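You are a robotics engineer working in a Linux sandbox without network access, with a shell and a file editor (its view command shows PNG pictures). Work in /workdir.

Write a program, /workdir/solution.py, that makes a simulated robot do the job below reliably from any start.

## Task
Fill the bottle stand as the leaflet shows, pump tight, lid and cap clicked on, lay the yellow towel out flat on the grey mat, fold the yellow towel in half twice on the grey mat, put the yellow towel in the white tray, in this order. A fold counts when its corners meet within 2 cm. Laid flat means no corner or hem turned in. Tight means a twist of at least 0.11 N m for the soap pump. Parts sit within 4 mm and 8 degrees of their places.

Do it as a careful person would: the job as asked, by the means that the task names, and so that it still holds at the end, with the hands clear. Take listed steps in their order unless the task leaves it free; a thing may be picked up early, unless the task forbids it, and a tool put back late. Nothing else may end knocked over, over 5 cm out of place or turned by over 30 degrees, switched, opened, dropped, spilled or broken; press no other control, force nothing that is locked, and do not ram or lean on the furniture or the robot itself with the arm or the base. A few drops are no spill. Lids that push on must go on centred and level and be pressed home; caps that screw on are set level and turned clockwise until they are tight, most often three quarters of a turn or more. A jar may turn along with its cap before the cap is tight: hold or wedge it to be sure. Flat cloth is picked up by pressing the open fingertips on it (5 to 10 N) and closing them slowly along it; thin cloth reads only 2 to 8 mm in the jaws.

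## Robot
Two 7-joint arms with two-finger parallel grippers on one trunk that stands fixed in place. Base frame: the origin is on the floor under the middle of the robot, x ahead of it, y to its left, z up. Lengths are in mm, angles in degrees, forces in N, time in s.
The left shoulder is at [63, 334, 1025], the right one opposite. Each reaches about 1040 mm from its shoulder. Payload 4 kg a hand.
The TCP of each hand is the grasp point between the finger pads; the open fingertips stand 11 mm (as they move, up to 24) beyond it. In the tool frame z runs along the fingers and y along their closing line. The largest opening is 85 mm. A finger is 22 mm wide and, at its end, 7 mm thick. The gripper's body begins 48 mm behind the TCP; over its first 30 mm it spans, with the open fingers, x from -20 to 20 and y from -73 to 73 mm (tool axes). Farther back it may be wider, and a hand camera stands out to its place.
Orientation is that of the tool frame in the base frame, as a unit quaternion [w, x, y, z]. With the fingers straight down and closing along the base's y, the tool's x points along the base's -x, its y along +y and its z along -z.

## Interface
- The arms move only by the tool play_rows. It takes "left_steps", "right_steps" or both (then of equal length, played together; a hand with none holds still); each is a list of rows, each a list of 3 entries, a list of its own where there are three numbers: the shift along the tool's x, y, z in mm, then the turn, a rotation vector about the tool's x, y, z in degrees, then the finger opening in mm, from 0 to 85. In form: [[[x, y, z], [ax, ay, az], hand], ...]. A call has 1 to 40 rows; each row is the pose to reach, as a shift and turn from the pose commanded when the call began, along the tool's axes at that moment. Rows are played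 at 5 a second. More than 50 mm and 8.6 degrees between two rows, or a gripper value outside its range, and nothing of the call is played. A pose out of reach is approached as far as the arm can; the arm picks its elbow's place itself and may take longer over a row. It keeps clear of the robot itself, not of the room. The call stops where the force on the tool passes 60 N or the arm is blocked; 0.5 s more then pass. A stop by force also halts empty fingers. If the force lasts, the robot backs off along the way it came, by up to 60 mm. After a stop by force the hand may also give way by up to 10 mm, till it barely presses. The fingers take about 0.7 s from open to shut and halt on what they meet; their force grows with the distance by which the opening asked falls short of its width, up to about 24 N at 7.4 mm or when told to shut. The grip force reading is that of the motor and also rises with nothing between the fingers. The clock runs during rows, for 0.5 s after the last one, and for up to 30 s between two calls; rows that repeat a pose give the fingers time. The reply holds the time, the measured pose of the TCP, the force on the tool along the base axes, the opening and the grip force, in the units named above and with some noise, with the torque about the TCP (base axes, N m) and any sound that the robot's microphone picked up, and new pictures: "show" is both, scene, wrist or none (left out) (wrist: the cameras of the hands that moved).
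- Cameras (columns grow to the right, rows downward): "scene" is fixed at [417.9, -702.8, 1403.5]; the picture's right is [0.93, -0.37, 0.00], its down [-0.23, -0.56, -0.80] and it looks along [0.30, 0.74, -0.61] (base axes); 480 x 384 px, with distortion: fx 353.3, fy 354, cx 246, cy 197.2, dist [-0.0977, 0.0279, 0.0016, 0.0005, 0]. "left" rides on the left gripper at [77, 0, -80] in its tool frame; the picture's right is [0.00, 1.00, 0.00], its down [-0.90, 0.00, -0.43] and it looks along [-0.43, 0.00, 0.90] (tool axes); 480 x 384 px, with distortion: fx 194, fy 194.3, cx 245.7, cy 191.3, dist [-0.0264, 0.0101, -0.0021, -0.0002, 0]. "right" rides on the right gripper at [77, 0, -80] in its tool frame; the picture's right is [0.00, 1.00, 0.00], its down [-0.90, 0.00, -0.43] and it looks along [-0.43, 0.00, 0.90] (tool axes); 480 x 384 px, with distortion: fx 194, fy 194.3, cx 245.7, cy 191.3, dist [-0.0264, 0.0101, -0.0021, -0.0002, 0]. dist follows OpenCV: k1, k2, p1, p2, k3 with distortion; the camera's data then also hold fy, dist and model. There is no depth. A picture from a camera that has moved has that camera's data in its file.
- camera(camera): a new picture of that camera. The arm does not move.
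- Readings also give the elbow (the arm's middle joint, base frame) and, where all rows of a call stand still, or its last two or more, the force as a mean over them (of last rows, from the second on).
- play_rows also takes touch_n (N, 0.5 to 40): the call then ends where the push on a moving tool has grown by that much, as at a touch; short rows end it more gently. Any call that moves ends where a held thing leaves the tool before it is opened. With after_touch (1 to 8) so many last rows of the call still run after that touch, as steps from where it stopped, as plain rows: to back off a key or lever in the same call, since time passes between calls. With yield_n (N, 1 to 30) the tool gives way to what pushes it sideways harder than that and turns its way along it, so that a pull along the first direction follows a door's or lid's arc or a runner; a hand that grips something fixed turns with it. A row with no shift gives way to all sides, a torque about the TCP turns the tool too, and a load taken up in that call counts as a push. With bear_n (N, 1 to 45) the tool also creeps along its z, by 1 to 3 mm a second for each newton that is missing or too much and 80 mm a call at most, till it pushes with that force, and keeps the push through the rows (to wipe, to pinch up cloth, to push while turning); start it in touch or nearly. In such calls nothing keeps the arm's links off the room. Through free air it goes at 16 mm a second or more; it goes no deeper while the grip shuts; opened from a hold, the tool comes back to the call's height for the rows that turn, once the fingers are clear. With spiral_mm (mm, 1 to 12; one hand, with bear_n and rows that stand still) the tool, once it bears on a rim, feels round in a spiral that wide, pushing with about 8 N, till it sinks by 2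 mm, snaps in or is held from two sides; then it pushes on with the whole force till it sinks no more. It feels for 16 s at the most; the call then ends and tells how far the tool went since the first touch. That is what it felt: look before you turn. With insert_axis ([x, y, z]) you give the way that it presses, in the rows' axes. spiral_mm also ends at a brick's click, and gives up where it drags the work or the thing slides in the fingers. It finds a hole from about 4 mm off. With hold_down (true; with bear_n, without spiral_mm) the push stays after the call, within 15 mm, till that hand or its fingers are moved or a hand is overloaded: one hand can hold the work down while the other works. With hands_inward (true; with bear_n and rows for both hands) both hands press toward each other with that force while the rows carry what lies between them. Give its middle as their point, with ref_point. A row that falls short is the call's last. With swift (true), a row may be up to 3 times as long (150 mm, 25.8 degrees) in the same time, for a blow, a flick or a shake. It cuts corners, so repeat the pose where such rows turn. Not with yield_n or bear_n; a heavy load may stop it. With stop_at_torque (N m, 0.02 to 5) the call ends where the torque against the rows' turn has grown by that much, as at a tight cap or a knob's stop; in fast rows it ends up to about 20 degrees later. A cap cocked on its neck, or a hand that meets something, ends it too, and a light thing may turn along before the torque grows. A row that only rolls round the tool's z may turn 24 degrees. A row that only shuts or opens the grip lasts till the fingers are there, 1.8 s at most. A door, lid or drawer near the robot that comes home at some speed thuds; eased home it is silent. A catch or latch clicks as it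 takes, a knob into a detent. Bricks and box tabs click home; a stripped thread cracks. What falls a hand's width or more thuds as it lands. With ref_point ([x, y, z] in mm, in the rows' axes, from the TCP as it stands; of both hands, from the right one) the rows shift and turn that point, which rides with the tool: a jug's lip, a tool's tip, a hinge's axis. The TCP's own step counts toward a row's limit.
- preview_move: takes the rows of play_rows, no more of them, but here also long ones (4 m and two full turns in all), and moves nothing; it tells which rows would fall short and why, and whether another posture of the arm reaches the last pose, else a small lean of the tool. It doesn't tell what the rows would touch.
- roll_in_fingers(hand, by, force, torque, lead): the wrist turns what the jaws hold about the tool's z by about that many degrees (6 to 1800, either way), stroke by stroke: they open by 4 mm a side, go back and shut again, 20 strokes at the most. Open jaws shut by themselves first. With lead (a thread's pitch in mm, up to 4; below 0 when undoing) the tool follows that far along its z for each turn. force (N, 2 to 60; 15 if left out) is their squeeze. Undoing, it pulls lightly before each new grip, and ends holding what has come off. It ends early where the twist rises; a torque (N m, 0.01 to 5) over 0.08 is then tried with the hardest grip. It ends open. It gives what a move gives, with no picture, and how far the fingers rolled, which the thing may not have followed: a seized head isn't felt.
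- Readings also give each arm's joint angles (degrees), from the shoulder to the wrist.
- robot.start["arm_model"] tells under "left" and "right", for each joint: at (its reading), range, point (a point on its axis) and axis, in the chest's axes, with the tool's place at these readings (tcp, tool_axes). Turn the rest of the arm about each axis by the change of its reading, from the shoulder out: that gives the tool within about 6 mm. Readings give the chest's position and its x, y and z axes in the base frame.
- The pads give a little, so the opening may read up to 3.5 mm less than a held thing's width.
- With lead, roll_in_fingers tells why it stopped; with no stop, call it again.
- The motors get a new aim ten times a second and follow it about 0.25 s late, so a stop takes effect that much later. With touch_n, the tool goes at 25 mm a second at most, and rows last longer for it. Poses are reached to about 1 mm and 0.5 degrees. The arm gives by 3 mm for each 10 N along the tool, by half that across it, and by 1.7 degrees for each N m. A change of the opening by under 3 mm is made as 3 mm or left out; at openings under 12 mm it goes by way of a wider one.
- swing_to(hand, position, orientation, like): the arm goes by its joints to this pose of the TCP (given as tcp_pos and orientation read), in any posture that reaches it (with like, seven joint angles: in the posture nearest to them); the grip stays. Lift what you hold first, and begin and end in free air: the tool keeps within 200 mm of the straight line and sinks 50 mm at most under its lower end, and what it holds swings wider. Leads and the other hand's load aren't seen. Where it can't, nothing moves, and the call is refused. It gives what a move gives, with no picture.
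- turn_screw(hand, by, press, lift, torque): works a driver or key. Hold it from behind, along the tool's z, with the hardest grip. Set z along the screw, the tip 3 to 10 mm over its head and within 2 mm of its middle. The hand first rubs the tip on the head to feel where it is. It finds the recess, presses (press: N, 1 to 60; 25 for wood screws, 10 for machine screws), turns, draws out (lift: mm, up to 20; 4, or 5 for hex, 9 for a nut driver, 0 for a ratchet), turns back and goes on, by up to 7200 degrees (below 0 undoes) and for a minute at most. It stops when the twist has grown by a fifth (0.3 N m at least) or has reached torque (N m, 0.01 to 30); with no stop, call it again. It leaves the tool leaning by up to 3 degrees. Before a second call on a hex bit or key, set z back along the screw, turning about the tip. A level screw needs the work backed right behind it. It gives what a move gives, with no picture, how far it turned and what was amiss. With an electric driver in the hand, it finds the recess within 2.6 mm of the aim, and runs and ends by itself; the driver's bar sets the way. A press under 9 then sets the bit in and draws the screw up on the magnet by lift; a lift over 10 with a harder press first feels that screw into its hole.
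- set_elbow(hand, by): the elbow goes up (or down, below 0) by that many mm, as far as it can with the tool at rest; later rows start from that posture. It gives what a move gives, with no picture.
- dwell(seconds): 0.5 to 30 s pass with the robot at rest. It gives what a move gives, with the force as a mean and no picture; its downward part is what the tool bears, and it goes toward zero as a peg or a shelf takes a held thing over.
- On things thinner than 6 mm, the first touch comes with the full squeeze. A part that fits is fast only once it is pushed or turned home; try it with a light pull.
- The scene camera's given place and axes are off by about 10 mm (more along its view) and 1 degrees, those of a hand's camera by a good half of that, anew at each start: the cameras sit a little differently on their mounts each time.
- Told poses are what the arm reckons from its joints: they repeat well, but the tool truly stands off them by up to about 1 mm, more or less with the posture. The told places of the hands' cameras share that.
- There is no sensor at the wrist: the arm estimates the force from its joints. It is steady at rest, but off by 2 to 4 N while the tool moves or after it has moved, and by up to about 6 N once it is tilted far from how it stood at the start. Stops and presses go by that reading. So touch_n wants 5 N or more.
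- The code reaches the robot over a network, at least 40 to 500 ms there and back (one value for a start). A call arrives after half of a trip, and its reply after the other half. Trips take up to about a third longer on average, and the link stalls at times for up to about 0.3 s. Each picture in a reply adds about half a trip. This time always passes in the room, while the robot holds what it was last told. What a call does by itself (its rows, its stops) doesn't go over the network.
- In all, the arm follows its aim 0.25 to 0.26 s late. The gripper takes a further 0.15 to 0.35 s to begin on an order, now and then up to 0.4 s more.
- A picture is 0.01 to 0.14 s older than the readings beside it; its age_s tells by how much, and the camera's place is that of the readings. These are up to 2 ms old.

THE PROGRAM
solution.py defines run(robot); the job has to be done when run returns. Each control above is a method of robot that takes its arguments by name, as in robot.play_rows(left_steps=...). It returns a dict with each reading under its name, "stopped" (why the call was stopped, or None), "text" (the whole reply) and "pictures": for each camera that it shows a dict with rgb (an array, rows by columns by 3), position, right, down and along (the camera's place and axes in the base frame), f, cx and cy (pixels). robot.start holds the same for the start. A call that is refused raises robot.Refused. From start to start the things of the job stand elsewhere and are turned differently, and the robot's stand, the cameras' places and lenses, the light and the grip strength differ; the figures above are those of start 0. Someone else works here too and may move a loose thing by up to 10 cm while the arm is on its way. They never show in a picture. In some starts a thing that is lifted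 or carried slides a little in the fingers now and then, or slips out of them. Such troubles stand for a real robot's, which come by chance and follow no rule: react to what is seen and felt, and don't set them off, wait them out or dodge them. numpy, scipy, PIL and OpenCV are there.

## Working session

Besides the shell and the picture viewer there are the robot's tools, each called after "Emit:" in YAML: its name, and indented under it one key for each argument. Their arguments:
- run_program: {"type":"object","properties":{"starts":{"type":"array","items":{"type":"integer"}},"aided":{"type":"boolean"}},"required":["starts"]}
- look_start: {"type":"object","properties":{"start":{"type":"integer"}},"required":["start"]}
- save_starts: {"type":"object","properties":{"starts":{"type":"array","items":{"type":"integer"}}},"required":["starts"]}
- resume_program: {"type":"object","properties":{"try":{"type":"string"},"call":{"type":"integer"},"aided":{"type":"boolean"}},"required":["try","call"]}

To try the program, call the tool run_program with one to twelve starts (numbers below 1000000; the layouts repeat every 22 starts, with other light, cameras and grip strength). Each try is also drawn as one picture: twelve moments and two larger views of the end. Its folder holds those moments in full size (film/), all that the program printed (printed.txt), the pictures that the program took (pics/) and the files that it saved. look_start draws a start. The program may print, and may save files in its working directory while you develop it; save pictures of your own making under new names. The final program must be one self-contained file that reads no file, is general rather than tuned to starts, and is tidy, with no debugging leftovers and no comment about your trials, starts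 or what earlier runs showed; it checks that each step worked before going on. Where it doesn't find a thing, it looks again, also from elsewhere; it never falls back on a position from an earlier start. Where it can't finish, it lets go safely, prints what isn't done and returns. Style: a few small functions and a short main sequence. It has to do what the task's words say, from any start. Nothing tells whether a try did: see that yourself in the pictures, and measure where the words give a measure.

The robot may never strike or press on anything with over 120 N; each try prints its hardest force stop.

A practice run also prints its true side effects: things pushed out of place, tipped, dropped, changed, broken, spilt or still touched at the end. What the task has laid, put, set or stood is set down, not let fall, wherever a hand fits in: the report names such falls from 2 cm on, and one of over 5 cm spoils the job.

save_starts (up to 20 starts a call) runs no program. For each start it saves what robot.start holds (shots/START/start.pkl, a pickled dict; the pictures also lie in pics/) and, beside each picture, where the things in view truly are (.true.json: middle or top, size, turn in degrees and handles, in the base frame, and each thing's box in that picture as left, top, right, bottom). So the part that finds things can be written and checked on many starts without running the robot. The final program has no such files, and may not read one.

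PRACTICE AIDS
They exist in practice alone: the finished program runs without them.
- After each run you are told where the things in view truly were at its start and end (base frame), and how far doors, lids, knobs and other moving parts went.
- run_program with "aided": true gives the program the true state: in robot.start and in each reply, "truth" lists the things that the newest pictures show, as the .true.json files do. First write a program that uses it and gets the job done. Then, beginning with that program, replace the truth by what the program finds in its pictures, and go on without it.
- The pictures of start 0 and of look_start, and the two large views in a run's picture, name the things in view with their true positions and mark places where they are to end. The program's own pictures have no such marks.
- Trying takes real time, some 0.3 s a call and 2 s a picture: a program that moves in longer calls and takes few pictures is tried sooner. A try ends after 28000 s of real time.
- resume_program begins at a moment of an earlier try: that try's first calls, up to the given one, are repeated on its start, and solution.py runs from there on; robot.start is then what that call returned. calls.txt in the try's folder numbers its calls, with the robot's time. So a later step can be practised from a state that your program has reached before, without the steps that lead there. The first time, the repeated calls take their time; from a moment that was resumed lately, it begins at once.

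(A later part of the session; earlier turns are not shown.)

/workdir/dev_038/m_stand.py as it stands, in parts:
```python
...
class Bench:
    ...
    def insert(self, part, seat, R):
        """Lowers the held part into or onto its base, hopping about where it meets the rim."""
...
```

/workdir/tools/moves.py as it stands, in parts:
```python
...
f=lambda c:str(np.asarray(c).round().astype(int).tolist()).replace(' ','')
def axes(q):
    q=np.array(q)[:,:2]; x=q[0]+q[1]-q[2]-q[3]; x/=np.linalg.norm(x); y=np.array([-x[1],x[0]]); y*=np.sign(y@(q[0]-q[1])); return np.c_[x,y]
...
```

```bash
cd /workdir; sed -n 205,400p dev/m_towel.py
```

```text
    return Edge(ends, cross(UP, level(ends[1] - ends[0])), 3, 0)


def descent(end, way, length, drag):
    """Points on the way of hanging cloth that is laid down backward and drawn taut."""
    return [end + (length * ahead + drag * rest) * way + (length * rise + 7) * UP for ahead, rest, rise in (
        (1, 1, 1.07), (0.7, 0.8, 0.87), (0.4, 0.55, 0.66), (0.16, 0.35, 0.38), (0.03, 0.25, 0.14), (0, 0, 0.03), (0, 0, 0))]


def hung_way(hand, pinch, down, twist):
    """Poses of the tool that lift pinched cloth clear, turn it and lay it down along a descent."""
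    start, azimuth = pinch.point + pinch.sweep, heading(pinch.axes[:, 0])
    steps = [(start + (down[0] - start) * (share, share, share ** 0.6), share) for share in (0.15, 0.4, 0.7, 1)] + [(p, 1) for p in down]
    return held_way(hand, [(p, aim(azimuth + share * twist)) for p, share in steps])


def trailed(start, way, end, last_way):
    """Points on a curve that sets out one way and arrives another, each with the turn of a cloth that trails behind."""
    span, tail, course = norm(end - start), start - TRAIL * way, []
    for share in np.linspace(0, 1, 15)[1:]:
        p = sum(weight * share ** k * (1 - share) ** (3 - k) * q for k, (weight, q) in enumerate(
            zip((1, 3, 3, 1), (start, start + 0.25 * span * way, end - 0.55 * span * last_way, end))))
        tail = p - TRAIL * level(p - tail)
        course.append((p, wrap(heading(p - tail) - heading(way))))
    return course


class Laundry:
    """The towel and its tray. A plan is {hand: (pinch, way)}."""

    def __init__(self, rig, mat, things):
        self.rig, self.mat, self.top = rig, mat, mat.p[2]
        self.side = np.sign(mat.local(things[0].p)[1])
        self.spot = frame(mat.p + 18 * level(rig.other(rig.nearest(mat.p)).shoulder - mat.p), heading(mat.R[:, 0]))
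        self.where = mat.at(150, -260 * self.side)
        self.tray = Thing("white tray", [(block((-115, 115), (-115, 115), (21, 25)), WHITE)], sides=4)
        self.walls = Body([Solid(block((111, 115), (-115, 115), (0, 25)) @ turn(a * UP)) for a in range(0, 360, 90)])
        self.obstacles = [*things, self.walls, leaflet(mat.at(200, 205 * self.side), mat.R)]
        for hand in rig.hands:
            outward = np.sign(hand.shoulder[1]) * max(35, np.sign(hand.shoulder[1]) * hand.bearing(mat.p) + 25)
            hand.rest = hand.shoulder + 400 * toward(outward) + 10 * UP, aim(outward, 10)
        self.half, self.quarter, self.cloth, self.span, self.latest, self.flaws = None, None, None, SIDE, [], []
        self.aims, self.begun = np.array([(-5.5, 7.5), (20.5, 7.5)]), rig.reply["time_s"]
        self.find_tray()

    def time_left(self):
        return self.begun + PATIENCE - self.rig.reply["time_s"]

    def demand(self, holds, flaw):
        """Makes trouble of a flaw while there is time to mend it; later it is only noted."""
        if not holds and self.time_left() > 0:
            raise Trouble(flaw)
        self.flaws += [] if holds else [flaw]

    def stow(self, *hands):
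        for hand in hands:
            if norm(hand.p - hand.rest[0]) > 20:
                self.rig.fly(hand, *hand.rest, 85, self.top + 190)

    def views(self, target, above=330):
        hand = self.rig.nearest(target)
        self.stow(self.rig.other(hand))
        self.latest = [look(hand, target, hand.bearing(target) + side, 70, above, self.top + HEADROOM) for side in (-30, 30)]
        return self.latest

    def see(self, height=3, above=330):
        """The towel, from where it was last, else from other places."""
        if self.time_left() < -GRACE:
            raise TimeUp("it took too long")
        places = [self.mat.at(0, 0), self.mat.at(100, -330 * self.side), self.mat.at(-100, -350 * self.side), self.mat.at(200, 0)]
        for place in places + places:
            self.cloth = Cloth(self.views(self.where, above), frame(self.mat.p + height * UP, heading(self.mat.R[:, 0])), self.tray)
            self.where, above = at_height(self.cloth.middle, self.top) if self.cloth.area > 3000 else place, 360
            if self.cloth.whole:
                report_seen(self, self.cloth)
                return self.cloth
        raise Trouble("the towel is not to be seen")

    def find_tray(self):
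        """Makes sure of the tray in the latest views, or else looks for it."""
        tray, spread = self.tray, [10, 10, 0.01, 0.01, 0.01, 5]
        if tray.p is None or fit(tray, self.latest, spread, reaches=(6, 3, 2))[0] < 0.5:
            for target in self.mat.at(np.array([-80, 80, -80]), np.array([-350, -420, -520]) * self.side):
                rests = [(R, self.top - MAT_THICKNESS) for R, _ in tray.rests(0)]
                if find(tray, self.views(target), frame(target, 0).grid(400, 6.0), rests, [], spread, (10, 4, 2)) > 0.3:
                    break
            else:
                raise Trouble("the white tray is not to be seen")
        self.walls.p, self.walls.R = tray.p, tray.R
        report_tray(self)

    def close_view(self, hand, point):
        return look(hand, point, hand.bearing(point), 15, 200, self.top + 105)

    def close_corner(self, hand, corner):
        """A corner of the outline as a close view shows it."""
        cloth = Cloth([self.close_view(hand, corner)], frame(self.mat.p + 3 * UP, heading(self.mat.R[:, 0])), self.tray)
        if cloth.area < 3000 or norm(cloth.ring - corner).min() > 30:
            raise Trouble("the towel has moved")
        return min((found.p for found in cloth.corners if norm(found.p - corner) < 20), key=lambda p: norm(p - corner), default=corner)

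    def layers(self, quad, k, height, inset):
        """The top layer's corner and those that peep out below it, at one of the corners that bound the folded towel."""
        hand = self.rig.nearest(quad[k])
        self.stow(self.rig.other(hand))
        ways = level(quad[3 - k] - quad[k]), level(quad[1 - k] - quad[k])
        return layer_corners(self.close_view(hand, quad[k]), at_height(quad[k], self.top + height), *ways, inset)

    # Handling

    def rate(self, plan, apart=True):
        """How well the arms can follow a plan: 1 is with ease, under 0 not at all."""
        poses = {hand: [(tips_at(at_height(pinch.point, self.top + 3), pinch.axes, pinch.opening), pinch.axes), *way]
                 for hand, (pinch, way) in plan.items()}
        scores = [4 * hand.ease(p, R, 25) for hand in plan for p, R in poses[hand]]
        if min(scores) > 0:
            for hand, (pinch, _) in plan.items():
                swept = pinch.point + np.linspace(-0.5, 0.5, 9)[:, None] * pinch.opening * pinch.axes[:, 1]
                points = np.concatenate([swept, *(hand_points(p, R, 10 if k else pinch.opening) for k, (p, R) in enumerate(poses[hand]))])
                scores += [(body.gap(points) - 4) / 20 for body in self.obstacles]
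            for pair in zip(*(poses.get(hand, repeat(hand.rest)) for hand in self.rig.hands)) if apart else []:
                scores.append((cdist(*(hand.spine(*pose) for hand, pose in zip(self.rig.hands, pair))).min() - 120) / 60)
                if norm(pair[0][0] - pair[1][0]) < 400:
                    scores.append((cdist(*(hand_points(*pose, 44) for pose in pair)).min() - 30) / 60)
        tilt = max(angle_between(R[:, 2], -UP) for hand in plan for _, R in (poses[hand][0], poses[hand][-1]))
        return min(scores) if min(scores) <= 0 else min(0.4, *scores) * (1 - tilt / 100)

    def slide_fingers(self, hand, pinch, start, end):
        """Rows that shut or open the fingers from one width to another about the inner one, the outer one keeping down on the mat."""
        inner = np.sign(pinch.sweep @ pinch.axes[:, 1])

        def tip(R, width):
            return inner * width / 2 * R[:, 1] + bool(pinch.thick) * tip_length(width) * R[:, 2]

        steps = int(abs(end - start) / 6 + 1) if pinch.thick else 4 if inner else 1
        widths = np.linspace(start, end, steps + 1)[1:] if pinch.thick or not inner else start * np.array([0.78, 0.56, 0.34, 0])
        slants = [slant_for(width, pinch.thick, pinch.most) - np.degrees(np.arcsin(inner * hand.R[2, 1])) for width in widths]
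        axes = [lean(heading(inner * hand.R[:, 1]), np.clip(slant, -8 * k, 8 * k)) @ hand.R for k, slant in enumerate(slants, 1)]
        rows = [(hand.p + tip(hand.R, start) - tip(R, width), R, width * (width > max(12, pinch.thick)))
                for R, width in zip(axes, widths)]
        return rows + rows[-1:] * (3 if inner else 1)

    def nip(self, pinches, force=8, height=3):
        """Presses the open fingers on the cloth, shuts them and lifts a little."""
        self.rig.follow({hand: [(tips_at(point + height * UP, R, opening), R, None)]
                         for hand, (point, R, opening, *_) in pinches.items()}, step=15)
        for hand, pinch in pinches.items():
            rows = [(hand.p, hand.R, pinch.opening)] * int(3 + height / 5) + self.slide_fingers(hand, pinch, pinch.opening, pinch.thick)
            self.rig.play({hand: rows}, bear_n=force, insert_axis=(-UP @ hand.R).tolist())
            log('SHUT', (hand.p + tip_length(hand.read("width")) * hand.R[:, 2])[2] - self.top, np.degrees(np.arcsin(hand.R[2, 1])), hand.read("width"))
        ways = {hand: UP + bool(pinch.thick) * level(pinch.sweep) / 4 for hand, pinch in pinches.items()}
        self.rig.play({hand: [(hand.p + lift * way, hand.R, 0) for lift in (8, 16, 16)] for hand, way in ways.items()})
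        log('PINCH', {hand.name: float(hand.read("width")) for hand in pinches})

    def pinch(self, plan, force=8, height=3):
        """Takes the hands to the cloth and pinches it; tells the least that one of them holds."""
        rig = self.rig
        self.stow(*(hand for hand in rig.hands
                    if hand not in plan or len(plan) > 1 and norm(hand.p - plan[rig.other(hand)][0].point) < 350))
        for hand, ((point, R, opening, *_), _) in plan.items():
            rig.fly(hand, tips_at(point + 45 * UP, R, opening), R, opening, self.top + 170)
        self.nip({hand: pinch for hand, (pinch, _) in plan.items()}, force, height)
        return min(hand.read("width") for hand in plan)

    def grab(self, plan, most):
        """Pinches the cloth for a lift; a hand that holds too little or too much tries again with another opening or slant."""
        self.pinch(plan)
        for hand, (pinch, _) in plan.items():
            for _ in range(3):
                thin = hand.read("width") <= 2
                if not thin and hand.read("width") < most:
                    break
                if pinch.sweep.any():
                    slant = min(0, pinch.most + (2 if thin else -2))
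                    axes = lean(heading(pinch.sweep), slant - pinch.most) @ pinch.axes
                    pinch = pinch._replace(axes=axes, most=slant, opening=pinch.opening + 6 * thin)
                else:
                    pinch = pinch._replace(opening=max(28, pinch.opening + (9 if thin else -8)))
                self.rig.play({hand: [(hand.p - 8 * UP, hand.R, pinch.opening)] * 4})
                self.rig.go(hand, tips_at(pinch.point + 40 * UP, pinch.axes, pinch.opening), pinch.axes, step=15)
                self.nip({hand: pinch})
        if min(hand.read("width") for hand in plan) < 2:
            raise Trouble("the fingers missed the towel")

    def carry(self, ways):
        self.rig.follow({hand: [(p, R, 0) for p, R in way] for hand, way in ways.items()}, step=28)
        log('HELD', {hand.name: (float(hand.read("width")), hand.read("ft_force").tolist()) for hand in ways})
        if min(hand.read("width") for hand in ways) < 1.5:
            raise Trouble("the towel has slipped out of the fingers")

    def release(self, plan, opening, away=0 * UP):
        """Opens the fingers, low over the table, and draws them off the cloth; raised hands first go back."""
        if min(hand.p[2] for hand in plan) > self.top + 70:
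            back = {hand: [(*way[0], None), (at_height(way[0][0], self.top + 60), None, None)] for hand, (_, way) in plan.items()}
            self.rig.play(self.rig.tracks(back, 28.0, 7.0))
        self.rig.play({hand: [(hand.p + abs(hand.R[2, 1]) * opening / 2 * UP, hand.R, opening)] * 5 for hand in plan})
```

```bash
cd /workdir; sed -n 400,548p dev/m_towel.py; cat dev/m_main.py
```

```text
        self.rig.play({hand: [(hand.p + abs(hand.R[2, 1]) * opening / 2 * UP, hand.R, opening)] * 5 for hand in plan})
        if len(plan) > 1 and away.any():
            shares = 0.33, 0.67, 1, 1, 1, 1
            self.rig.play({hand: [(hand.p + share * 23 * away, hand.R, opening + share * 46) for share in shares] for hand in plan})
            return self.withdraw(plan, away, ((6, 20), (12, 45), (12, 70)))
        self.withdraw(plan, away)

    def withdraw(self, hands, away=0 * UP, steps=((15, 2), (35, 7), (45, 35), (45, 70))):
        ways = {hand: [hand.p + run * away + rise * UP for run, rise in steps] for hand in hands}
        ways = {hand: [(p, hand.within_reach(p, hand.R), None) for p in way] for hand, way in ways.items()}
        self.rig.play(self.rig.tracks(ways, 40.0, 7.0))

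    # Laying out

    def lay_plan(self, edge, way, hands, doubled):
        """Lifts the towel by both ends of an edge and lays it down so that it reaches out that way from the hands."""
        start, twist = frame(edge.ends.mean(0), heading(edge.inward)), wrap(heading(way) - heading(edge.inward))
        down = descent(self.spot.p - SIDE / 2 * way, way, SIDE - 30, 30)
        steps = [(start.p + (down[0] - start.p) * (0.25, 0.25, 0.4), 0.2), (start.p + (down[0] - start.p) * (0.6, 0.6, 0.8), 0.6),
                 *((p, 1) for p in down)]

        @lru_cache(None)
        def part(number, side):
            hand, aside, azimuth = hands[number], start.local(edge.ends[number])[1], heading(edge.inward) + side
            across, sideways, along = abs(side) == 90, doubled and side % 180 == 0, -np.sign(aside) * start.R[:, 1]
            depth, inset = (34, 16) if across else (24, 40) if sideways else (26, 26)
            held = np.array([depth, aside - np.sign(aside) * inset, 0])
            if across:
                pinch = pinch_across(hand, start.place(held), edge.inward, side, most=-3 * doubled)
            elif sideways:
                pinch = pinch_across(hand, start.place(held), along, azimuth - heading(along), 50, most=-2.7)
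            else:
                pinch = pinch_at(hand, start.place(held), azimuth)
            poses = [(p + turn(share * twist * UP) @ start.R @ held, aim(azimuth + share * twist)) for p, share in steps]
            plan = {hand: (pinch, held_way(hand, poses))}
            return plan if self.rate(plan, False) > 0.03 else None

        cost = {90: 0.5 * doubled, -90: 0.5 * doubled + 0.1, -45: 1, 135: 1.1, 45: 2, -135: 2.1,
                0: 2.6 * (not doubled), 180: 2.6 * (not doubled) + 0.1}
        for sides in sorted(product(cost, repeat=2), key=lambda sides: cost[sides[0]] + cost[sides[1]]):
            parts = part(0, sides[0]), part(1, -sides[1])
            if all(parts) and self.rate({**parts[0], **parts[1]}) > 0.03:
                return {**parts[0], **parts[1]}
        return None

    def drag_plan(self, corner, hand, aside, deeper, peel):
        """Draws the towel by a corner across the mat, lifting it clear first where it lies in the way."""
        end, way = self.spot.at(-122, 122 * self.side), self.spot.R @ unit([1, -self.side, 0])
        point, twist = corner.p + (36 + deeper) * corner.inward, wrap(heading(way) - heading(corner.inward))
        if peel:
            pinch = pinch_across(hand, point + 14 * corner.inward, corner.inward, aside, 56)
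        else:
            pinch = pinch_at(hand, point, hand.bearing(point) + aside, 48)
        if (point - end) @ way < 250 or abs(twist) > 80:
            return {hand: (pinch, hung_way(hand, pinch, descent(end, way, 390, 0), 0))}
        steps = [(point + 30 * UP, 0), (point + (end - point) * 0.4 + 105 * UP, 7),
                 (end + 8 * way + 45 * UP, 11), (end - 8 * way + 25 * UP, 11), (end + 9 * UP, 11)]
        return {hand: (pinch, held_way(hand, [(p, aim(heading(pinch.axes[:, 0]) + turned)) for p, turned in steps]))}

    def choices(self, cloth, known, peel):
        """Ways to open the towel out: their worth, the places that they take hold of, the slack between those, and how to plan them."""
        on_mat = abs(self.mat.local(cloth.middle)[:2]).max() < 230
        for edge, azimuth in product(known + cloth.edges() if on_mat else [], range(0, 360, 90)):
            way = self.spot.R @ toward(azimuth)
            twist, first = angle_between(way, edge.inward), cross(UP, unit(way + edge.inward))
            hands = sorted(self.rig.hands, key=lambda hand: -hand.shoulder @ first)
            if twist < 105:
                worth = 1 + edge.score - twist / 600 + 0.1 * way @ self.spot.R[:, 0]
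                yield worth, edge.ends, edge.slack, partial(self.lay_plan, edge, way, hands, peel)
        for corner, hand, aside, deeper in product(cloth.corners, self.rig.hands, (0, 45, -45, 90, -90), (0, 12, 24, 36)):
            toward_mat = 0 if on_mat else 0.4 * corner.inward @ self.spot.R @ unit([1, -self.side, 0])
            worth = corner.score + toward_mat - abs(aside) / 600 - deeper / 150 - norm(corner.p - hand.shoulder) / 4000
            yield worth, [corner.p], 0, partial(self.drag_plan, corner, hand, aside, deeper, False)
            if peel and abs(aside) == 90 and not deeper:
                yield worth + 0.4, [corner.p], 0, partial(self.drag_plan, corner, hand, aside, deeper, True)

    def lay(self, plan, slack):
        """Lifts the pinched edge, draws it taut, lets it stop swinging and lays the towel down."""
        self.carry({hand: way[:3] for hand, (_, way) in plan.items()})
        first, second = plan
        apart, slack = level(first.p - second.p), np.clip(slack + 3, 0, 45)
        taut = {hand: [(hand.p + side * slack / 2 * apart, None, 0)] + [(None, None, 0)] * 4 for hand, side in zip(plan, (1, -1))}
        self.rig.play(self.rig.tracks(taut, 3.0, 7.0), touch_n=5)
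        log('STRETCH', slack, [(hand.p - way[2][0]).round().tolist() for hand, (_, way) in plan.items()], [hand.read("ft_force").tolist() for hand in plan])
        self.carry({hand: [(p + ((hand.p - way[2][0]) @ apart) * apart, R) for p, R in way[3:]] for hand, (_, way) in plan.items()})

    def lift_flap(self, slant):
        """Takes the upper layers of the twice folded towel by their free edge and lays it out halved; tells if it had hold."""
        quarter, plans = self.cloth.bounds(self.quarter), []
        inward = level(quarter[3] - quarter[0])
        for hand, side, azimuth in product(self.rig.hands, (90, -90), range(0, 360, 90)):
            way = self.spot.R @ toward(azimuth)
            pinch = pinch_across(hand, quarter[:2].mean(0) + 42 * inward, inward, side, 52, most=slant)
            twist = wrap(heading(way) - heading(inward))
            plan = {hand: (pinch, hung_way(hand, pinch, descent(self.spot.p - 115 * way, way, 265, 20), twist))}
            own = turn(twist * UP) @ level(quarter[0] - quarter[1])
            laid = np.array([self.spot.p + 75 * across * own + 150 * along * way
                             for across, along in ((1, -1), (1, 1), (-1, 1), (-1, -1))])
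            plans.append((self.rate(plan) - 0.1 * own @ self.spot.R[:, 0] - abs(twist) / 3000, plan, laid))
        _, plan, laid = max(plans, key=itemgetter(0))
        log('PLAN unfold', 0, self.rate(plan), [h.name for h in plan], [c[:2].round().tolist() for c in laid[:2]])
        held = 0
        with suppress(Trouble):
            held = self.pinch(plan, 6, 16)
            if held > ONE_LAYER:
                self.half, self.quarter, self.where = laid, halved(laid[[1, 2, 3, 0]]), self.spot.p
                self.carry({hand: way for hand, (_, way) in plan.items()})
        self.release(plan, 44)
        return held > ONE_LAYER

    def unfold(self):
        """Looks at the towel and undoes its second fold, if it has one."""
        slant = -3.5
        for _ in range(4):
            if self.see().area > 0.35 * AREA or self.quarter is None:
                return
            slant += -0.7 if self.lift_flap(slant) else 1.2
        self.see()

    def open_out(self, cloth, known, liked, spurned, peel):
        """Does the best of the moves that open the towel out; gives where the hands let go of it, if it worked, and took it."""
        def rank(choice):
            marks = [(0.3, q) for q in spurned] + [(-0.5, q) for q in liked]
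            return sum(cost for p in choice[1] for cost, q in marks if norm(p - q) < 60) - choice[0]

        for _, places, slack, make in sorted(self.choices(cloth, known, peel), key=rank):
            plan = make()
            if plan and self.rate(plan) > 0.03:
                break
        else:
            raise Trouble("no corner of the towel is within reach")
        log('PLAN', 'lay' if len(plan) > 1 else 'drag', 0, self.rate(plan), [p[:2].round().tolist() for p in places],
            [(h.name, round(heading(pinch.axes[:, 0])), bool(pinch.sweep.any()), way[-1][0].round().tolist()) for h, (pinch, way) in plan.items()])
        ends = []
        try:
            self.grab(plan, ONE_LAYER if peel else 9)
            self.where = self.spot.p
            if len(plan) > 1:
                self.lay(plan, slack)
            else:
                self.carry({hand: way for hand, (_, way) in plan.items()})
            ends = [at_height(way[-1][0], self.top) for _, way in plan.values()]
        except Trouble as trouble:
            print(f"Trying again: {trouble}.")
            log('TROUBLE', trouble)
        self.release(plan, 44)
        return ends, list(places)

    def flatten(self):


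# ---------------------------------------------------------------- the job

def get_ready(rig):
    """Finds the mat and calibrates the hands' cameras on it; gives the mat and the views taken."""
    for hand in rig.hands:
        rig.swing(hand, *hand.rest)
    mat, views = find_mat(rig), []
    for hand in reversed(rig.hands):
        if norm(hand.shoulder - mat.p) < 900:
            views += calibrate(hand, mat)
            rig.fly(hand, *hand.rest, 85, mat.p[2] + 190)
    return mat, views


def clear_hands(rig):
    """Takes both hands, open, up and back to their rests."""
    for hand in rig.hands:
        with suppress(Trouble):
            if norm(hand.p - hand.rest[0]) > 20:
                rig.go(hand, opening=85)
                rig.fly(hand, *hand.rest, 85, TABLE_GUESS + 200)


def do_job(rig):
    """Does the steps in their order; gives those that are not done."""
    mat, views = get_ready(rig)
    bench, undone = Bench(rig, mat, views), []
    bench.survey()
    steps = [(f"the {part.name} is not in its place", partial(bench.bring, part)) for part in (bench.jar, bench.gargle, bench.soap)]
    steps += [("the soap pump is not tight", bench.tighten)]
    steps += [(f"the {part.name} is not clicked on", partial(bench.click, part)) for part in (bench.lid, bench.cap)]
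    steps += [("the towel is not folded and in the tray", lambda: Laundry(rig, mat, bench.others()).do_towel())]
    for lack, step in steps:
        try:
            step()
        except (Trouble, TimeUp, ValueError) as trouble:
            undone.append(f"{lack} ({trouble})")
            clear_hands(rig)
    return undone


def run(robot):
    rig = Rig(robot)
    try:
        undone = do_job(rig)
    except Trouble as trouble:
        undone = [f"no step was begun ({trouble})"]
    clear_hands(rig)
    print("Not done: " + "; ".join(undone) + "." if undone else "The job is done.")
```

```bash
cd /workdir; cat tools/plantest.py; cat tools/ceval.py; cat tools/mock26.py; cat tools/cH.py; cat tools/moves.py; cat dev/devlog.py; cat tools/build.sh
```

```text
import sys,time,types; sys.path.insert(0,'/workdir/tools')
from ortho import *
ns['log']=lambda *a: print('   ',*a) if a[0][:4] in('PLAN','TROU','UNHA') else None
for k in 'seen before half quarter tray pass'.split(): ns['report_'+k]=lambda *a: None
globals().update(ns)
def setup(n,dx=0,dy=0):
    s,T=shot(n); rig=Rig(types.SimpleNamespace(start=s))
    mat=frame(T['grey mat']['top'],T['grey mat']['yaw']+90); face_away(mat,90)
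    things=make_things(); stand,soap,jar,gargle,cap,lid,pump,holder=things
    stand.p=at_height(mat.at(45,323),740); stand.R=mat.R
    for t,o in ((soap,(0,65,6)),(jar,(0,-2.5,6)),(gargle,(0,-69,6)),(cap,(0,-69,74)),(pump,(0,65,95))): t.p=stand.place(np.array(o,float)); t.R=mat.R
    Laundry.find_tray=lambda s: None; W=Laundry(rig,mat,[stand,soap,jar,gargle,cap,pump]); W.walls.p=W.tray.p=at_height(T['white tray']['top'],740); W.walls.R=W.tray.R=turn(T['white tray']['yaw']*UP)
    def play(tracks,**k):
        for h,t in tracks.items(): h.p,h.R,h.opening=t[-1]
    def fly(h,p,R,o,z): h.p,h.R=p,R
    rig.play,rig.fly=play,fly
    for h in rig.hands: h.read=lambda what: np.float64(6.2) if what=='width' else np.zeros(3); h.mount=np.ones(6)
    W.close_corner=lambda h,c: c
    quad=np.array([W.spot.at(a*146+dx,b*156+dy,3) for a,b in ((-1,-1),(1,-1),(1,1),(-1,1))])
    def see(height=3,above=0):
        W.cloth=types.SimpleNamespace(area=AREA*{3:1,8:.5,14:.25}[height],bounds=lambda q:q,ring=W.quarter,sides=lambda:(quad,np.zeros(4))); return W.cloth
    W.see=see
    W.layers=lambda q,k,z,i:(q[k]+(12*level(q[1]-q[0]) if z==10 else 0),[q[k]])
    return W,T
if __name__=='__main__':
  for n in (0,21):
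    W,T=setup(n); print('START',n,W.tray.p,T['white tray']['yaw']); t0=time.time()
    half=W.halve(); h0=W.half.copy()
    cl=types.SimpleNamespace(middle=h0.mean(0),edges=lambda:[],corners=[])
    W.open_out(cl,[free_edge(h0)],(),[],True)
    W.fold_twice(99); q=W.quarter.copy(); print('   chir',np.sign(cross(q[0]-q[1],q[0]-q[3])[2]),W.mat.local(q)[:,:2].round().tolist())
    for v in 'C':
        W.quarter=q.copy(); print('  ',v)
        try: W.put_away(); W.check_corners(20); print('    %.1f s'%(time.time()-t0), W.tray.local(W.quarter)[:,:2].round().tolist())
        except Trouble as e: print(e)
    W.lift_flap(-3.5); h0=W.half.copy(); cl.middle=h0.mean(0); W.open_out(cl,[free_edge(h0)],(),[],True)
import sys,pickle; sys.path.insert(0,'/workdir/tools')
from ortho import *
globals().update({k:v for k,v in ns.items() if not k.startswith('__')})
DATA=pickle.load(open('/workdir/viz/cdata.pkl','rb'))
sp=lambda c:np.linalg.norm(c[:,None,:2]-c[None,:,:2],axis=-1).max()
f=lambda c:str(np.asarray(c).round().astype(int).tolist()).replace(' ','')
def vw(d):
    v=View.__new__(View); rgb,v.position,v.axes,v.focus,v.centre,v.dist=d['view']; v.rgb=rgb.astype(np.float32); return v
def run(fn,kinds,show=3,most=32):
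    for kind in kinds:
        E=[]
        for d in DATA:
            if d['kind']!=kind or sp(d['c'])>most: continue
            try: top,lower=fn(vw(d),d['corner'],*d['ways'],HALVED_INSET if kind=='H' else FOLDED_INSET)
            except Trouble: print('trouble',d['name']); continue
            A=-np.array(d['ways'])[:,:2].T; P=np.array([top,*lower]); c=d['c'][np.argsort(d['c'][:,2])]; o=c[norm(c[:,:2]-top[:2]).argmin() if 0 else -1,:2]
            e=sp(P)-sp(c); E.append((sp(c),sp(P)))
            if abs(e)>show: print(kind,d['name'],f"S{sp(c):.0f} seen{sp(P):.0f}",'true',f((c[:-1,:2]-o)@A),'top',f((top[:2]-o)@A),'lower',f((P[1:,:2]-o)@A))
        E=np.array(E); e=E[:,1]-E[:,0]; print('==',kind,len(E),'median',np.median(e).round(1),'within2',(abs(e)<2).sum(),'under',(e<-3).sum(),'over',(e>3).sum(),
            [(lim,int(((E[:,1]<lim)&(E[:,0]>20.4)).sum()),int(((E[:,1]<lim)&(E[:,0]<=20.4)).sum())) for lim in(17,18,19)],'good',(E[:,0]<=20.4).sum())
if __name__=='__main__': run(layer_corners,'TQ',99)
import sys; sys.path.insert(0,'/workdir/tools')
from plantest import *
import json
ns.update(json=json, D=dict(order=[0,1,2,3]), tc=lambda r: np.zeros((4,3)), START=0, spread=lambda c:10, photograph=lambda h: print('    photo',h.name,h.p.round(),round(angle_between(h.R[:,2],-UP))))
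ns['log']=lambda *a: print('   ',a[0],*( [{k:v for k,v in json.loads(a[1]).items() if k in('v','tag','rate','hand','az','tilt','twist')}] if a[0] in('MOVE','MISS') else []))
exec(open('/workdir/dev/x26.py').read(),ns)
for n in (0,3,5,13):
    W,T=setup(n); print('START',n)
    W.rig.robot=types.SimpleNamespace(camera=lambda **k:None,n=0,T={'yellow towel':{'top_z':0},'white tray':{}})
    W.close_view=lambda h,p:None
    lg=ns['log']; ns['log']=lambda *a:None
    W.fold_twice(99); W.line_up(); ns['log']=lg
    for v in 'LTU':
        ns['move'](W,v,ns['forward_plans'],'fwd')
        if v=='L': ns['portraits'](W); ns['rub'](W)
        ns['move'](W,v,ns['back_plans'],'back')
import sys; sys.path.insert(0,'/workdir/tools')
import cnew; from ceval import *
cnew.K.update(share=0,out=1.5,s2=4,thr=0.062)
for name,fn in ('old',ns['layer_corners']),('new',cnew.layer_corners):
    E=[];n=0
    for d in DATA:
        if d['kind']!='H' or sp(d['c'])>25: continue
        try: top,lower=fn(vw(d),d['corner'],*d['ways'],HALVED_INSET)
        except Trouble: continue
        A=-np.array(d['ways'])[:,:2].T; c=d['c'][np.argsort(d['c'][:,2])]; n+=1
        p=next((p for p in lower if norm((p-c[0])[:2])<12),None)
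        if p is not None: E.append((p-c[0])[:2]@A)
    E=np.array(E); print(name,n,len(E),'median',np.median(E,0).round(1),'sd',E.std(0).round(1),'>4:',(norm(E)>4).sum())
DATA[:]=[d for d in DATA if d['name'][-1] in 'TU' or d['kind']=='Q']
run(cnew.layer_corners,'T',1.5); run(cnew.layer_corners,'Q',99)
import json,glob,sys,numpy as np
f=lambda c:str(np.asarray(c).round().astype(int).tolist()).replace(' ','')
def axes(q):
    q=np.array(q)[:,:2]; x=q[0]+q[1]-q[2]-q[3]; x/=np.linalg.norm(x); y=np.array([-x[1],x[0]]); y*=np.sign(y@(q[0]-q[1])); return np.c_[x,y]
def rel(c,A):
    c=np.array(c)[:,:2]@A; return c-c.mean(0)
sp=lambda c:np.linalg.norm(np.array(c)[:,None,:2]-np.array(c)[None,:,:2],axis=-1).max()
R=[]
for p in sorted(glob.glob(f'/workdir/runs/{sys.argv[1]}_start*/log.txt')):
    st=p.split('start')[1].split('/')[0]; k=0
    for l in open(p):
        if l.startswith('FQ '): k=0
        if l.startswith('MOVE '): d=json.loads(l[5:]); d['st']=st; d['k']=k; k+=1; R.append(d)
        if l.startswith('RUB '): d=json.loads(l[4:]); d.update(st=st,v='r',tag='rub',k=k,q0=d['q1']); R.append(d)
if __name__=='__main__':
  for d in sorted(R,key=lambda d:(d['tag'],d['v'])):
    A0,A1=axes(d['q0']),axes(d['q1']); b=rel(d['B'],A0); z=rel(d['Z'],A1)
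    s=z-b; s-=np.median(s,0)
    print(d['tag'],d['v'],d['st'],d['k'],f"w{d.get('w',0):.0f} S{sp(d['B']):.0f}>{sp(d['Z']):.0f}",'shift',f(s),'end',f(z-z[0])[7:],'top',int(d.get('top',0)))


# ---- development aids
import os, time, pickle, json, re, traceback
START = int(re.search(r'start(\d+)', os.getcwd()).group(1)) if re.search(r'start(\d+)', os.getcwd()) else -1
_LOG = open('log.txt', 'a') if START >= 0 else None
np.set_printoptions(precision=1, suppress=True, linewidth=200)
def log(*a):
    print(*[round(float(x), 2) if isinstance(x, (float, np.floating)) else x for x in a], file=_LOG, flush=True)
class Spy:
    def __init__(s, robot):
        s._r = robot; s.start = robot.start; s.Refused = robot.Refused; s.n = 0; s.t0 = time.time(); s.last = robot.start; s.truth = robot.start.get('truth'); s.T = {}; s.rig = None
        s.note(s.truth)
    def note(s, truth):
        for t in truth or []: s.T.setdefault(t['name'], {}).update(t)
    def __getattr__(s, name):
        def call(**kw):
            try:
                r = getattr(s._r, name)(**kw)
            except s.Refused as e:
                log('REFUSED', name, e); raise
            s.n += 1
            if 'time_s' in r: s.last = r
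            if r.get('truth') is not None: s.truth = r['truth']; s.note(s.truth)
            hs = [h for h in ('left', 'right') if h + '_steps' in kw or kw.get('hand') == h]
            o = {k: (v if not isinstance(v, list) else np.round(v, 2).tolist()) for k, v in kw.items() if not k.endswith('_steps')}
            msg = f"#{s.n} t={r.get('time_s')} rt={time.time()-s.t0:.0f} {name} {o}"
            if 'time_s' in r:
                for h in hs:
                    msg += f" | {h[0]} n={len(kw.get(h+'_steps',[]))} p={r[h+'_tcp_pos']} w={r[h+'_width']} gf={r[h+'_grip_force']} F={r[h+'_ft_force']} Tz={r[h+'_torque'][2]} q={np.round(r[h+'_joint angles']).astype(int).tolist()}"
            extra = [l for l in r['text'].split('\n') if not re.match(r'(left_|right_|chest|time_s|taken|left joints allow|right joints allow)', l)]
            log(msg, *(['>>', *extra] if extra else []))
            for cam, pic in r['pictures'].items():
                os.makedirs('v', exist_ok=True)
                h = getattr(s.rig, cam, None)
                pickle.dump({'cam': cam, 'pic': pic, 'state': {k: v for k, v in s.last.items() if k not in ('pictures', 'arm_model', 'truth')}, 'truth': r.get('truth'),
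                             'mount': h and h.mount, 'gain': h and h.gain}, open(f'v/{s.n:03d}_{cam}.pkl', 'wb'))
            return r
        return call
    def thing(s, name, key='centre'):
        return next((t for t in s.truth if t['name'] == name and key in t), None)
def report(robot, bench, tag, things=None):
    for t in things or bench.things:
        k = robot.T.get(t.name)
        if k is None or t.p is None: log('TRUTH', tag, t.name, 'missing', t.p, k); continue
        q = t.local(t.points()); c = t.place((q.min(0) + q.max(0)) / 2)
        log('TRUTH', tag, t.name, 'err', c - k['centre'], 'yaw', wrap(heading(t.R[:, 0]) - k['yaw'] - 90), 'true', k['centre'], k['yaw'], k['tilt'])
cd /workdir; x=$1; cat dev/m_geometry.py dev/m_motion.py dev/m_view.py dev/m_things.py dev/m_stand.py dev/m_towel.py dev/m_main.py dev/devlog.py dev/xt.py dev/$x.py > solution.py; python3 -m py_compile solution.py && wc -l solution.py
```

```bash
cd /workdir; python3 tools/moves.py 039 | grep 'fwd T'; python3 - <<'E'
import sys; sys.argv=['x','039']; sys.path.insert(0,'tools')
from moves import *
for d in R:
    if d['tag']=='fwd' and d['v']=='T' and d.get('tray'):
        A=axes(d['q1']); q=np.array(d['q1'])[:,:2]; t=np.array(d['tray'])[:2]
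        print(d['st'],d['hand'],d['az'],d['tilt'],d['twist'],d['rate'],'mid',f((q.mean(0)-t)@A),'quad',f((q-t)@A),'own',f((np.array(d['Z'])[:,:2]-t)@A), 'head',round(np.degrees(np.arctan2(A[1,0],A[0,0]))), 'chir', np.sign(np.linalg.det(A)))
E
cat dev/xt.py; sed -n 548,575p dev/m_towel.py
```

```text
fwd T 310 2 w20 S13>20 shift [[5,2],[1,-2],[-1,-2],[-8,2]] end [1,3],[4,0],[-16,3]] top 797
fwd T 310 2 w19 S17>21 shift [[0,4],[-1,1],[1,-1],[0,-2]] end [12,-11],[15,-15],[4,-18]] top 791
fwd T 311 0 w18 S15>17 shift [[2,9],[-2,-1],[0,1],[0,-3]] end [1,-11],[7,-12],[-7,-16]] top 784
fwd T 311 2 w19 S24>25 shift [[1,0],[0,2],[0,-3],[-3,0]] end [11,-6],[21,-12],[5,-11]] top 789
fwd T 313 2 w20 S16>16 shift [[0,3],[1,1],[-2,-3],[0,-1]] end [1,-4],[0,-2],[-15,-1]] top 783
fwd T 313 8 w22 S33>32 shift [[2,-2],[2,0],[-2,0],[-2,1]] end [2,-13],[0,-23],[-18,-27]] top 785
fwd T 315 4 w17 S31>27 shift [[-1,4],[-1,-1],[1,1],[7,-8]] end [-9,-9],[-1,-16],[-23,-13]] top 786
fwd T 316 0 w15 S18>20 shift [[4,8],[0,-1],[0,1],[-1,-7]] end [6,-8],[14,-11],[3,-20]] top 783
fwd T 317 0 w17 S13>17 shift [[-1,4],[-1,-1],[1,1],[1,-7]] end [5,-10],[12,-8],[0,-17]] top 786
fwd T 318 6 w15 S27>37 shift [[13,0],[-1,0],[-2,4],[1,-4]] end [-18,-7],[-12,-22],[-26,-27]] top 786
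fwd T 319 2 w22 S30>45 shift [[-10,4],[-6,6],[6,-4],[11,-10]] end [13,-15],[28,-36],[21,-37]] top 793
fwd T 321 0 w18 S13>14 shift [[0,7],[-1,0],[0,0],[1,-4]] end [1,-7],[2,-5],[-10,-10]] top 781
fwd T 322 2 w16 S16>25 shift [[-5,5],[-3,3],[3,-3],[8,-8]] end [11,-4],[21,-12],[10,-17]] top 781
fwd T 324 0 w17 S15>15 shift [[-2,6],[0,1],[1,-1],[0,-2]] end [6,-2],[11,-9],[-3,-3]] top 783
310 right 161 4 -16 0.38 mid [-4,4] quad [[34,71],[65,-64],[-67,-64],[-49,71]] own [[59,77],[60,80],[63,77],[43,80]] head 10 chir 1.0
310 right 148 8 -3 0.37 mid [-5,13] quad [[49,85],[56,-58],[-66,-53],[-58,79]] own [[52,95],[64,83],[67,79],[55,77]] head 18 chir 1.0
311 right 150 8 -9 0.37 mid [-10,21] quad [[52,92],[56,-50],[-63,-47],[-84,89]] own [[71,99],[72,88],[78,87],[64,83]] head -1 chir 1.0
311 right 161 4 -19 0.38 mid [-12,2] quad [[46,74],[53,-71],[-70,-63],[-79,67]] own [[49,83],[61,78],[71,71],[55,73]] head 9 chir 1.0
313 right 151 0 -11 0.4 mid [-2,0] quad [[61,64],[66,-64],[-51,-70],[-84,70]] own [[81,66],[82,62],[81,64],[66,66]] head 92 chir -1.0
313 right -12 0 -24 0.4 mid [-2,1] quad [[31,77],[100,-74],[-50,-56],[-88,58]] own [[69,93],[71,80],[69,70],[51,67]] head 108 chir -1.0
315 right 144 12 -1 0.35 mid [-12,17] quad [[63,85],[49,-52],[-65,-54],[-93,87]] own [[73,94],[65,85],[72,78],[50,80]] head -3 chir 1.0
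316 right 149 8 -7 0.37 mid [-2,5] quad [[68,65],[69,-54],[-61,-62],[-86,73]] own [[54,99],[60,91],[68,88],[57,79]] head 0 chir 1.0
317 right 145 12 -4 0.35 mid [-13,23] quad [[53,92],[52,-45],[-68,-45],[-88,92]] own [[65,101],[70,90],[77,93],[64,84]] head 5 chir 1.0
318 right 149 8 -5 0.37 mid [-2,10] quad [[69,83],[55,-63],[-60,-57],[-70,77]] own [[78,98],[60,90],[66,75],[52,70]] head 9 chir 1.0
319 right 158 8 -14 0.37 mid [-6,14] quad [[50,88],[43,-60],[-89,-44],[-28,72]] own [[30,107],[43,92],[58,71],[51,70]] head 4 chir 1.0
321 right 144 8 -3 0.37 mid [-12,22] quad [[51,91],[53,-47],[-70,-49],[-83,93]] own [[72,97],[73,90],[75,91],[62,87]] head 8 chir 1.0
322 right 163 4 -18 0.38 mid [-2,2] quad [[65,65],[64,-61],[-76,-64],[-60,68]] own [[49,93],[61,90],[71,81],[60,76]] head 18 chir 1.0
324 right 142 8 -2 0.37 mid [-11,17] quad [[51,88],[56,-54],[-58,-52],[-93,86]] own [[63,93],[69,91],[74,84],[60,90]] head 0 chir 1.0

def tc(robot): return np.array(robot.T['yellow towel']['own_corners'])
D = dict(until=1e9, passes=0)
def aided(f):
    return lambda W, *a: f(W, W.rig.robot, *a) if W.rig.robot.truth else None
spread = lambda c: round(float(norm(c[:, None, :2] - c[None, :, :2]).max()))
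def local(origin, x, y):
    F = frame(at_height(origin, 744), heading(x)); s = np.sign(F.R[:, 1] @ y)
    return lambda p: (F.local(np.asarray(p)) * (1, s, 1)).round().astype(int)
@aided
def report_seen(W, robot, cloth):
    c = tc(robot); log('SEEN', robot.n, robot.T['yellow towel']['lies_open'], f'{cloth.area / 292 / 312:.2f}', c[:, :2].astype(int).tolist(),
                       [(round(float(k.score), 2), int(norm(c[:, :2] - k.p[:2]).min())) for k in cloth.corners[:5]])
    if W.rig.reply['time_s'] > D['until'] and (cloth.area > 0.62 * AREA or W.rig.reply['time_s'] > D['until'] + 150): raise TimeoutError
@aided
def report_before(W, robot, ahead): D['c0'], D['ahead'] = tc(robot), np.round(ahead, 1).tolist()
@aided
def report_half(W, robot, want, seen, ahead, aside):
    c0, c1 = D['c0'], tc(robot)
    L = local(want[:2].mean(0), want[0] + want[1] - want[2] - want[3], want[1] - want[0])
    l0 = L(c0); fix = sorted(np.argsort(l0[:, 0])[2:], key=lambda k: l0[k, 1]); mov = sorted(np.argsort(l0[:, 0])[:2], key=lambda k: l0[k, 1])
    D['order'] = [fix[1], mov[1], mov[0], fix[0]]
    log('F1', json.dumps(dict(n=robot.n, t=W.rig.reply['time_s'], v=D['v'], before=L(c0[fix + mov]).tolist(), after=L(c1[fix + mov]).tolist(), aim=D['ahead'], got=np.round([ahead, aside]).T.tolist(),
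                              quad=seen.round(1).tolist(), pics=D['looks'][-2:])))
    D['last'] = None
@aided
def report_quarter(W, robot, points):
    q, c = W.quarter, tc(robot)[D['order']]
    L = local(c[0], q[0] + q[1] - q[2] - q[3], q[0] - q[1]); there = abs(W.tray.local(q.mean(0))[:2]).max() < 100
    tag = 'T' if there else 'S' if points is None else 'Q'
    log('F' + tag, json.dumps(dict(n=robot.n, t=W.rig.reply['time_s'], v=D['v'], after=L(c).tolist(), before=D['last'], spread=spread(c), got=points and L(points)[:, :2].tolist(), seen=points and spread(np.array(points)),
                                   quad=q.round(1).tolist(), pics=D['looks'][-1:] if points else [], top=robot.T['yellow towel']['top_z'], off=W.tray.local(np.array(robot.T['yellow towel']['centre']))[:2].round().tolist())))
    D['last'] = L(c).tolist()
@aided
def report_tray(W, robot):
    k = robot.T.get('white tray'); log('TRAY', robot.n, W.tray.p, heading(W.tray.R[:, 0]), k and (k.get('centre'), k.get('yaw')))
def report_pass(W): D['passes'] += 1
D['looks'] = []; D['v'] = '-'
_close = Laundry.close_view
def close_view(self, hand, point):
    view = _close(self, hand, point); D['looks'].append(self.rig.robot.n); return view
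Laundry.close_view = close_view
def towel_only(robot, rig):
    mat, views = get_ready(rig); B = Bench(rig, mat, views)
    try: Laundry(rig, mat, [B.stand]).do_towel(); log('DONE', rig.reply['time_s'])
    except Trouble as e: log('FAILED', e)
    clear_hands(rig)
def run(robot):
    robot = Spy(robot); rig = robot.rig = Rig(robot)
    try: job(robot, rig)
    except TimeoutError: log('TIME')
    except Exception: log(traceback.format_exc())
    def flatten(self):
        """Lays the towel out on the mat till all of it is seen to lie flat there, handy for folding; gives its corners."""
        self.unfold()
        spurned, ends, area, stuck = [], [], 0, False
        for attempt in range(24):
            cloth = self.see() if attempt else self.cloth
            doubled, liked = self.half is not None and 0.38 < cloth.area / AREA < 0.62, ()
            known, self.half, self.quarter = [free_edge(cloth.bounds(self.half))] if doubled else [], None, None
            quad, short = cloth.sides()
            if quad is not None:
                skew = norm(quad[0] - quad[2]) - norm(quad[1] - quad[3])
                if short.max() < 13 + attempt / 2 and abs(skew) < 45 and abs(self.mat.local(quad)[:, :2]).max() < 193 + attempt:
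                    ways = [np.roll(quad[::step], k, 0) for k, step in product(range(4), (1, -1))]
                    worth, quad = max(((self.first_fold(turned)[0], turned) for turned in ways), key=itemgetter(0))
                    if worth > -0.1 - 0.04 * attempt:
                        return quad
                    log('UNHANDY', worth)
                elif short.max() > 13 and area > 0.94 * cloth.area:
                    liked = quad[[short.argmax() - 1, short.argmax()]]
            if ends and cloth.area < area + 3000 and not doubled:
                spurned, stuck = spurned[-4:] + ends, stuck or cloth.area < 0.77 * AREA
            elif ends:
                spurned = []
            ends, places = self.open_out(cloth, known, liked, spurned, doubled or stuck and cloth.area < 0.77 * AREA)
            area, spurned = cloth.area * bool(ends), spurned if ends else spurned[-8:] + places + places
            if doubled and len(ends) > 1 and attempt < 3:
                self.half = np.array([*ends, *(p + 150 * level(self.spot.p - np.mean(ends, 0)) for p in ends[::-1])])
        raise Trouble("the towel does not lie flat")
```

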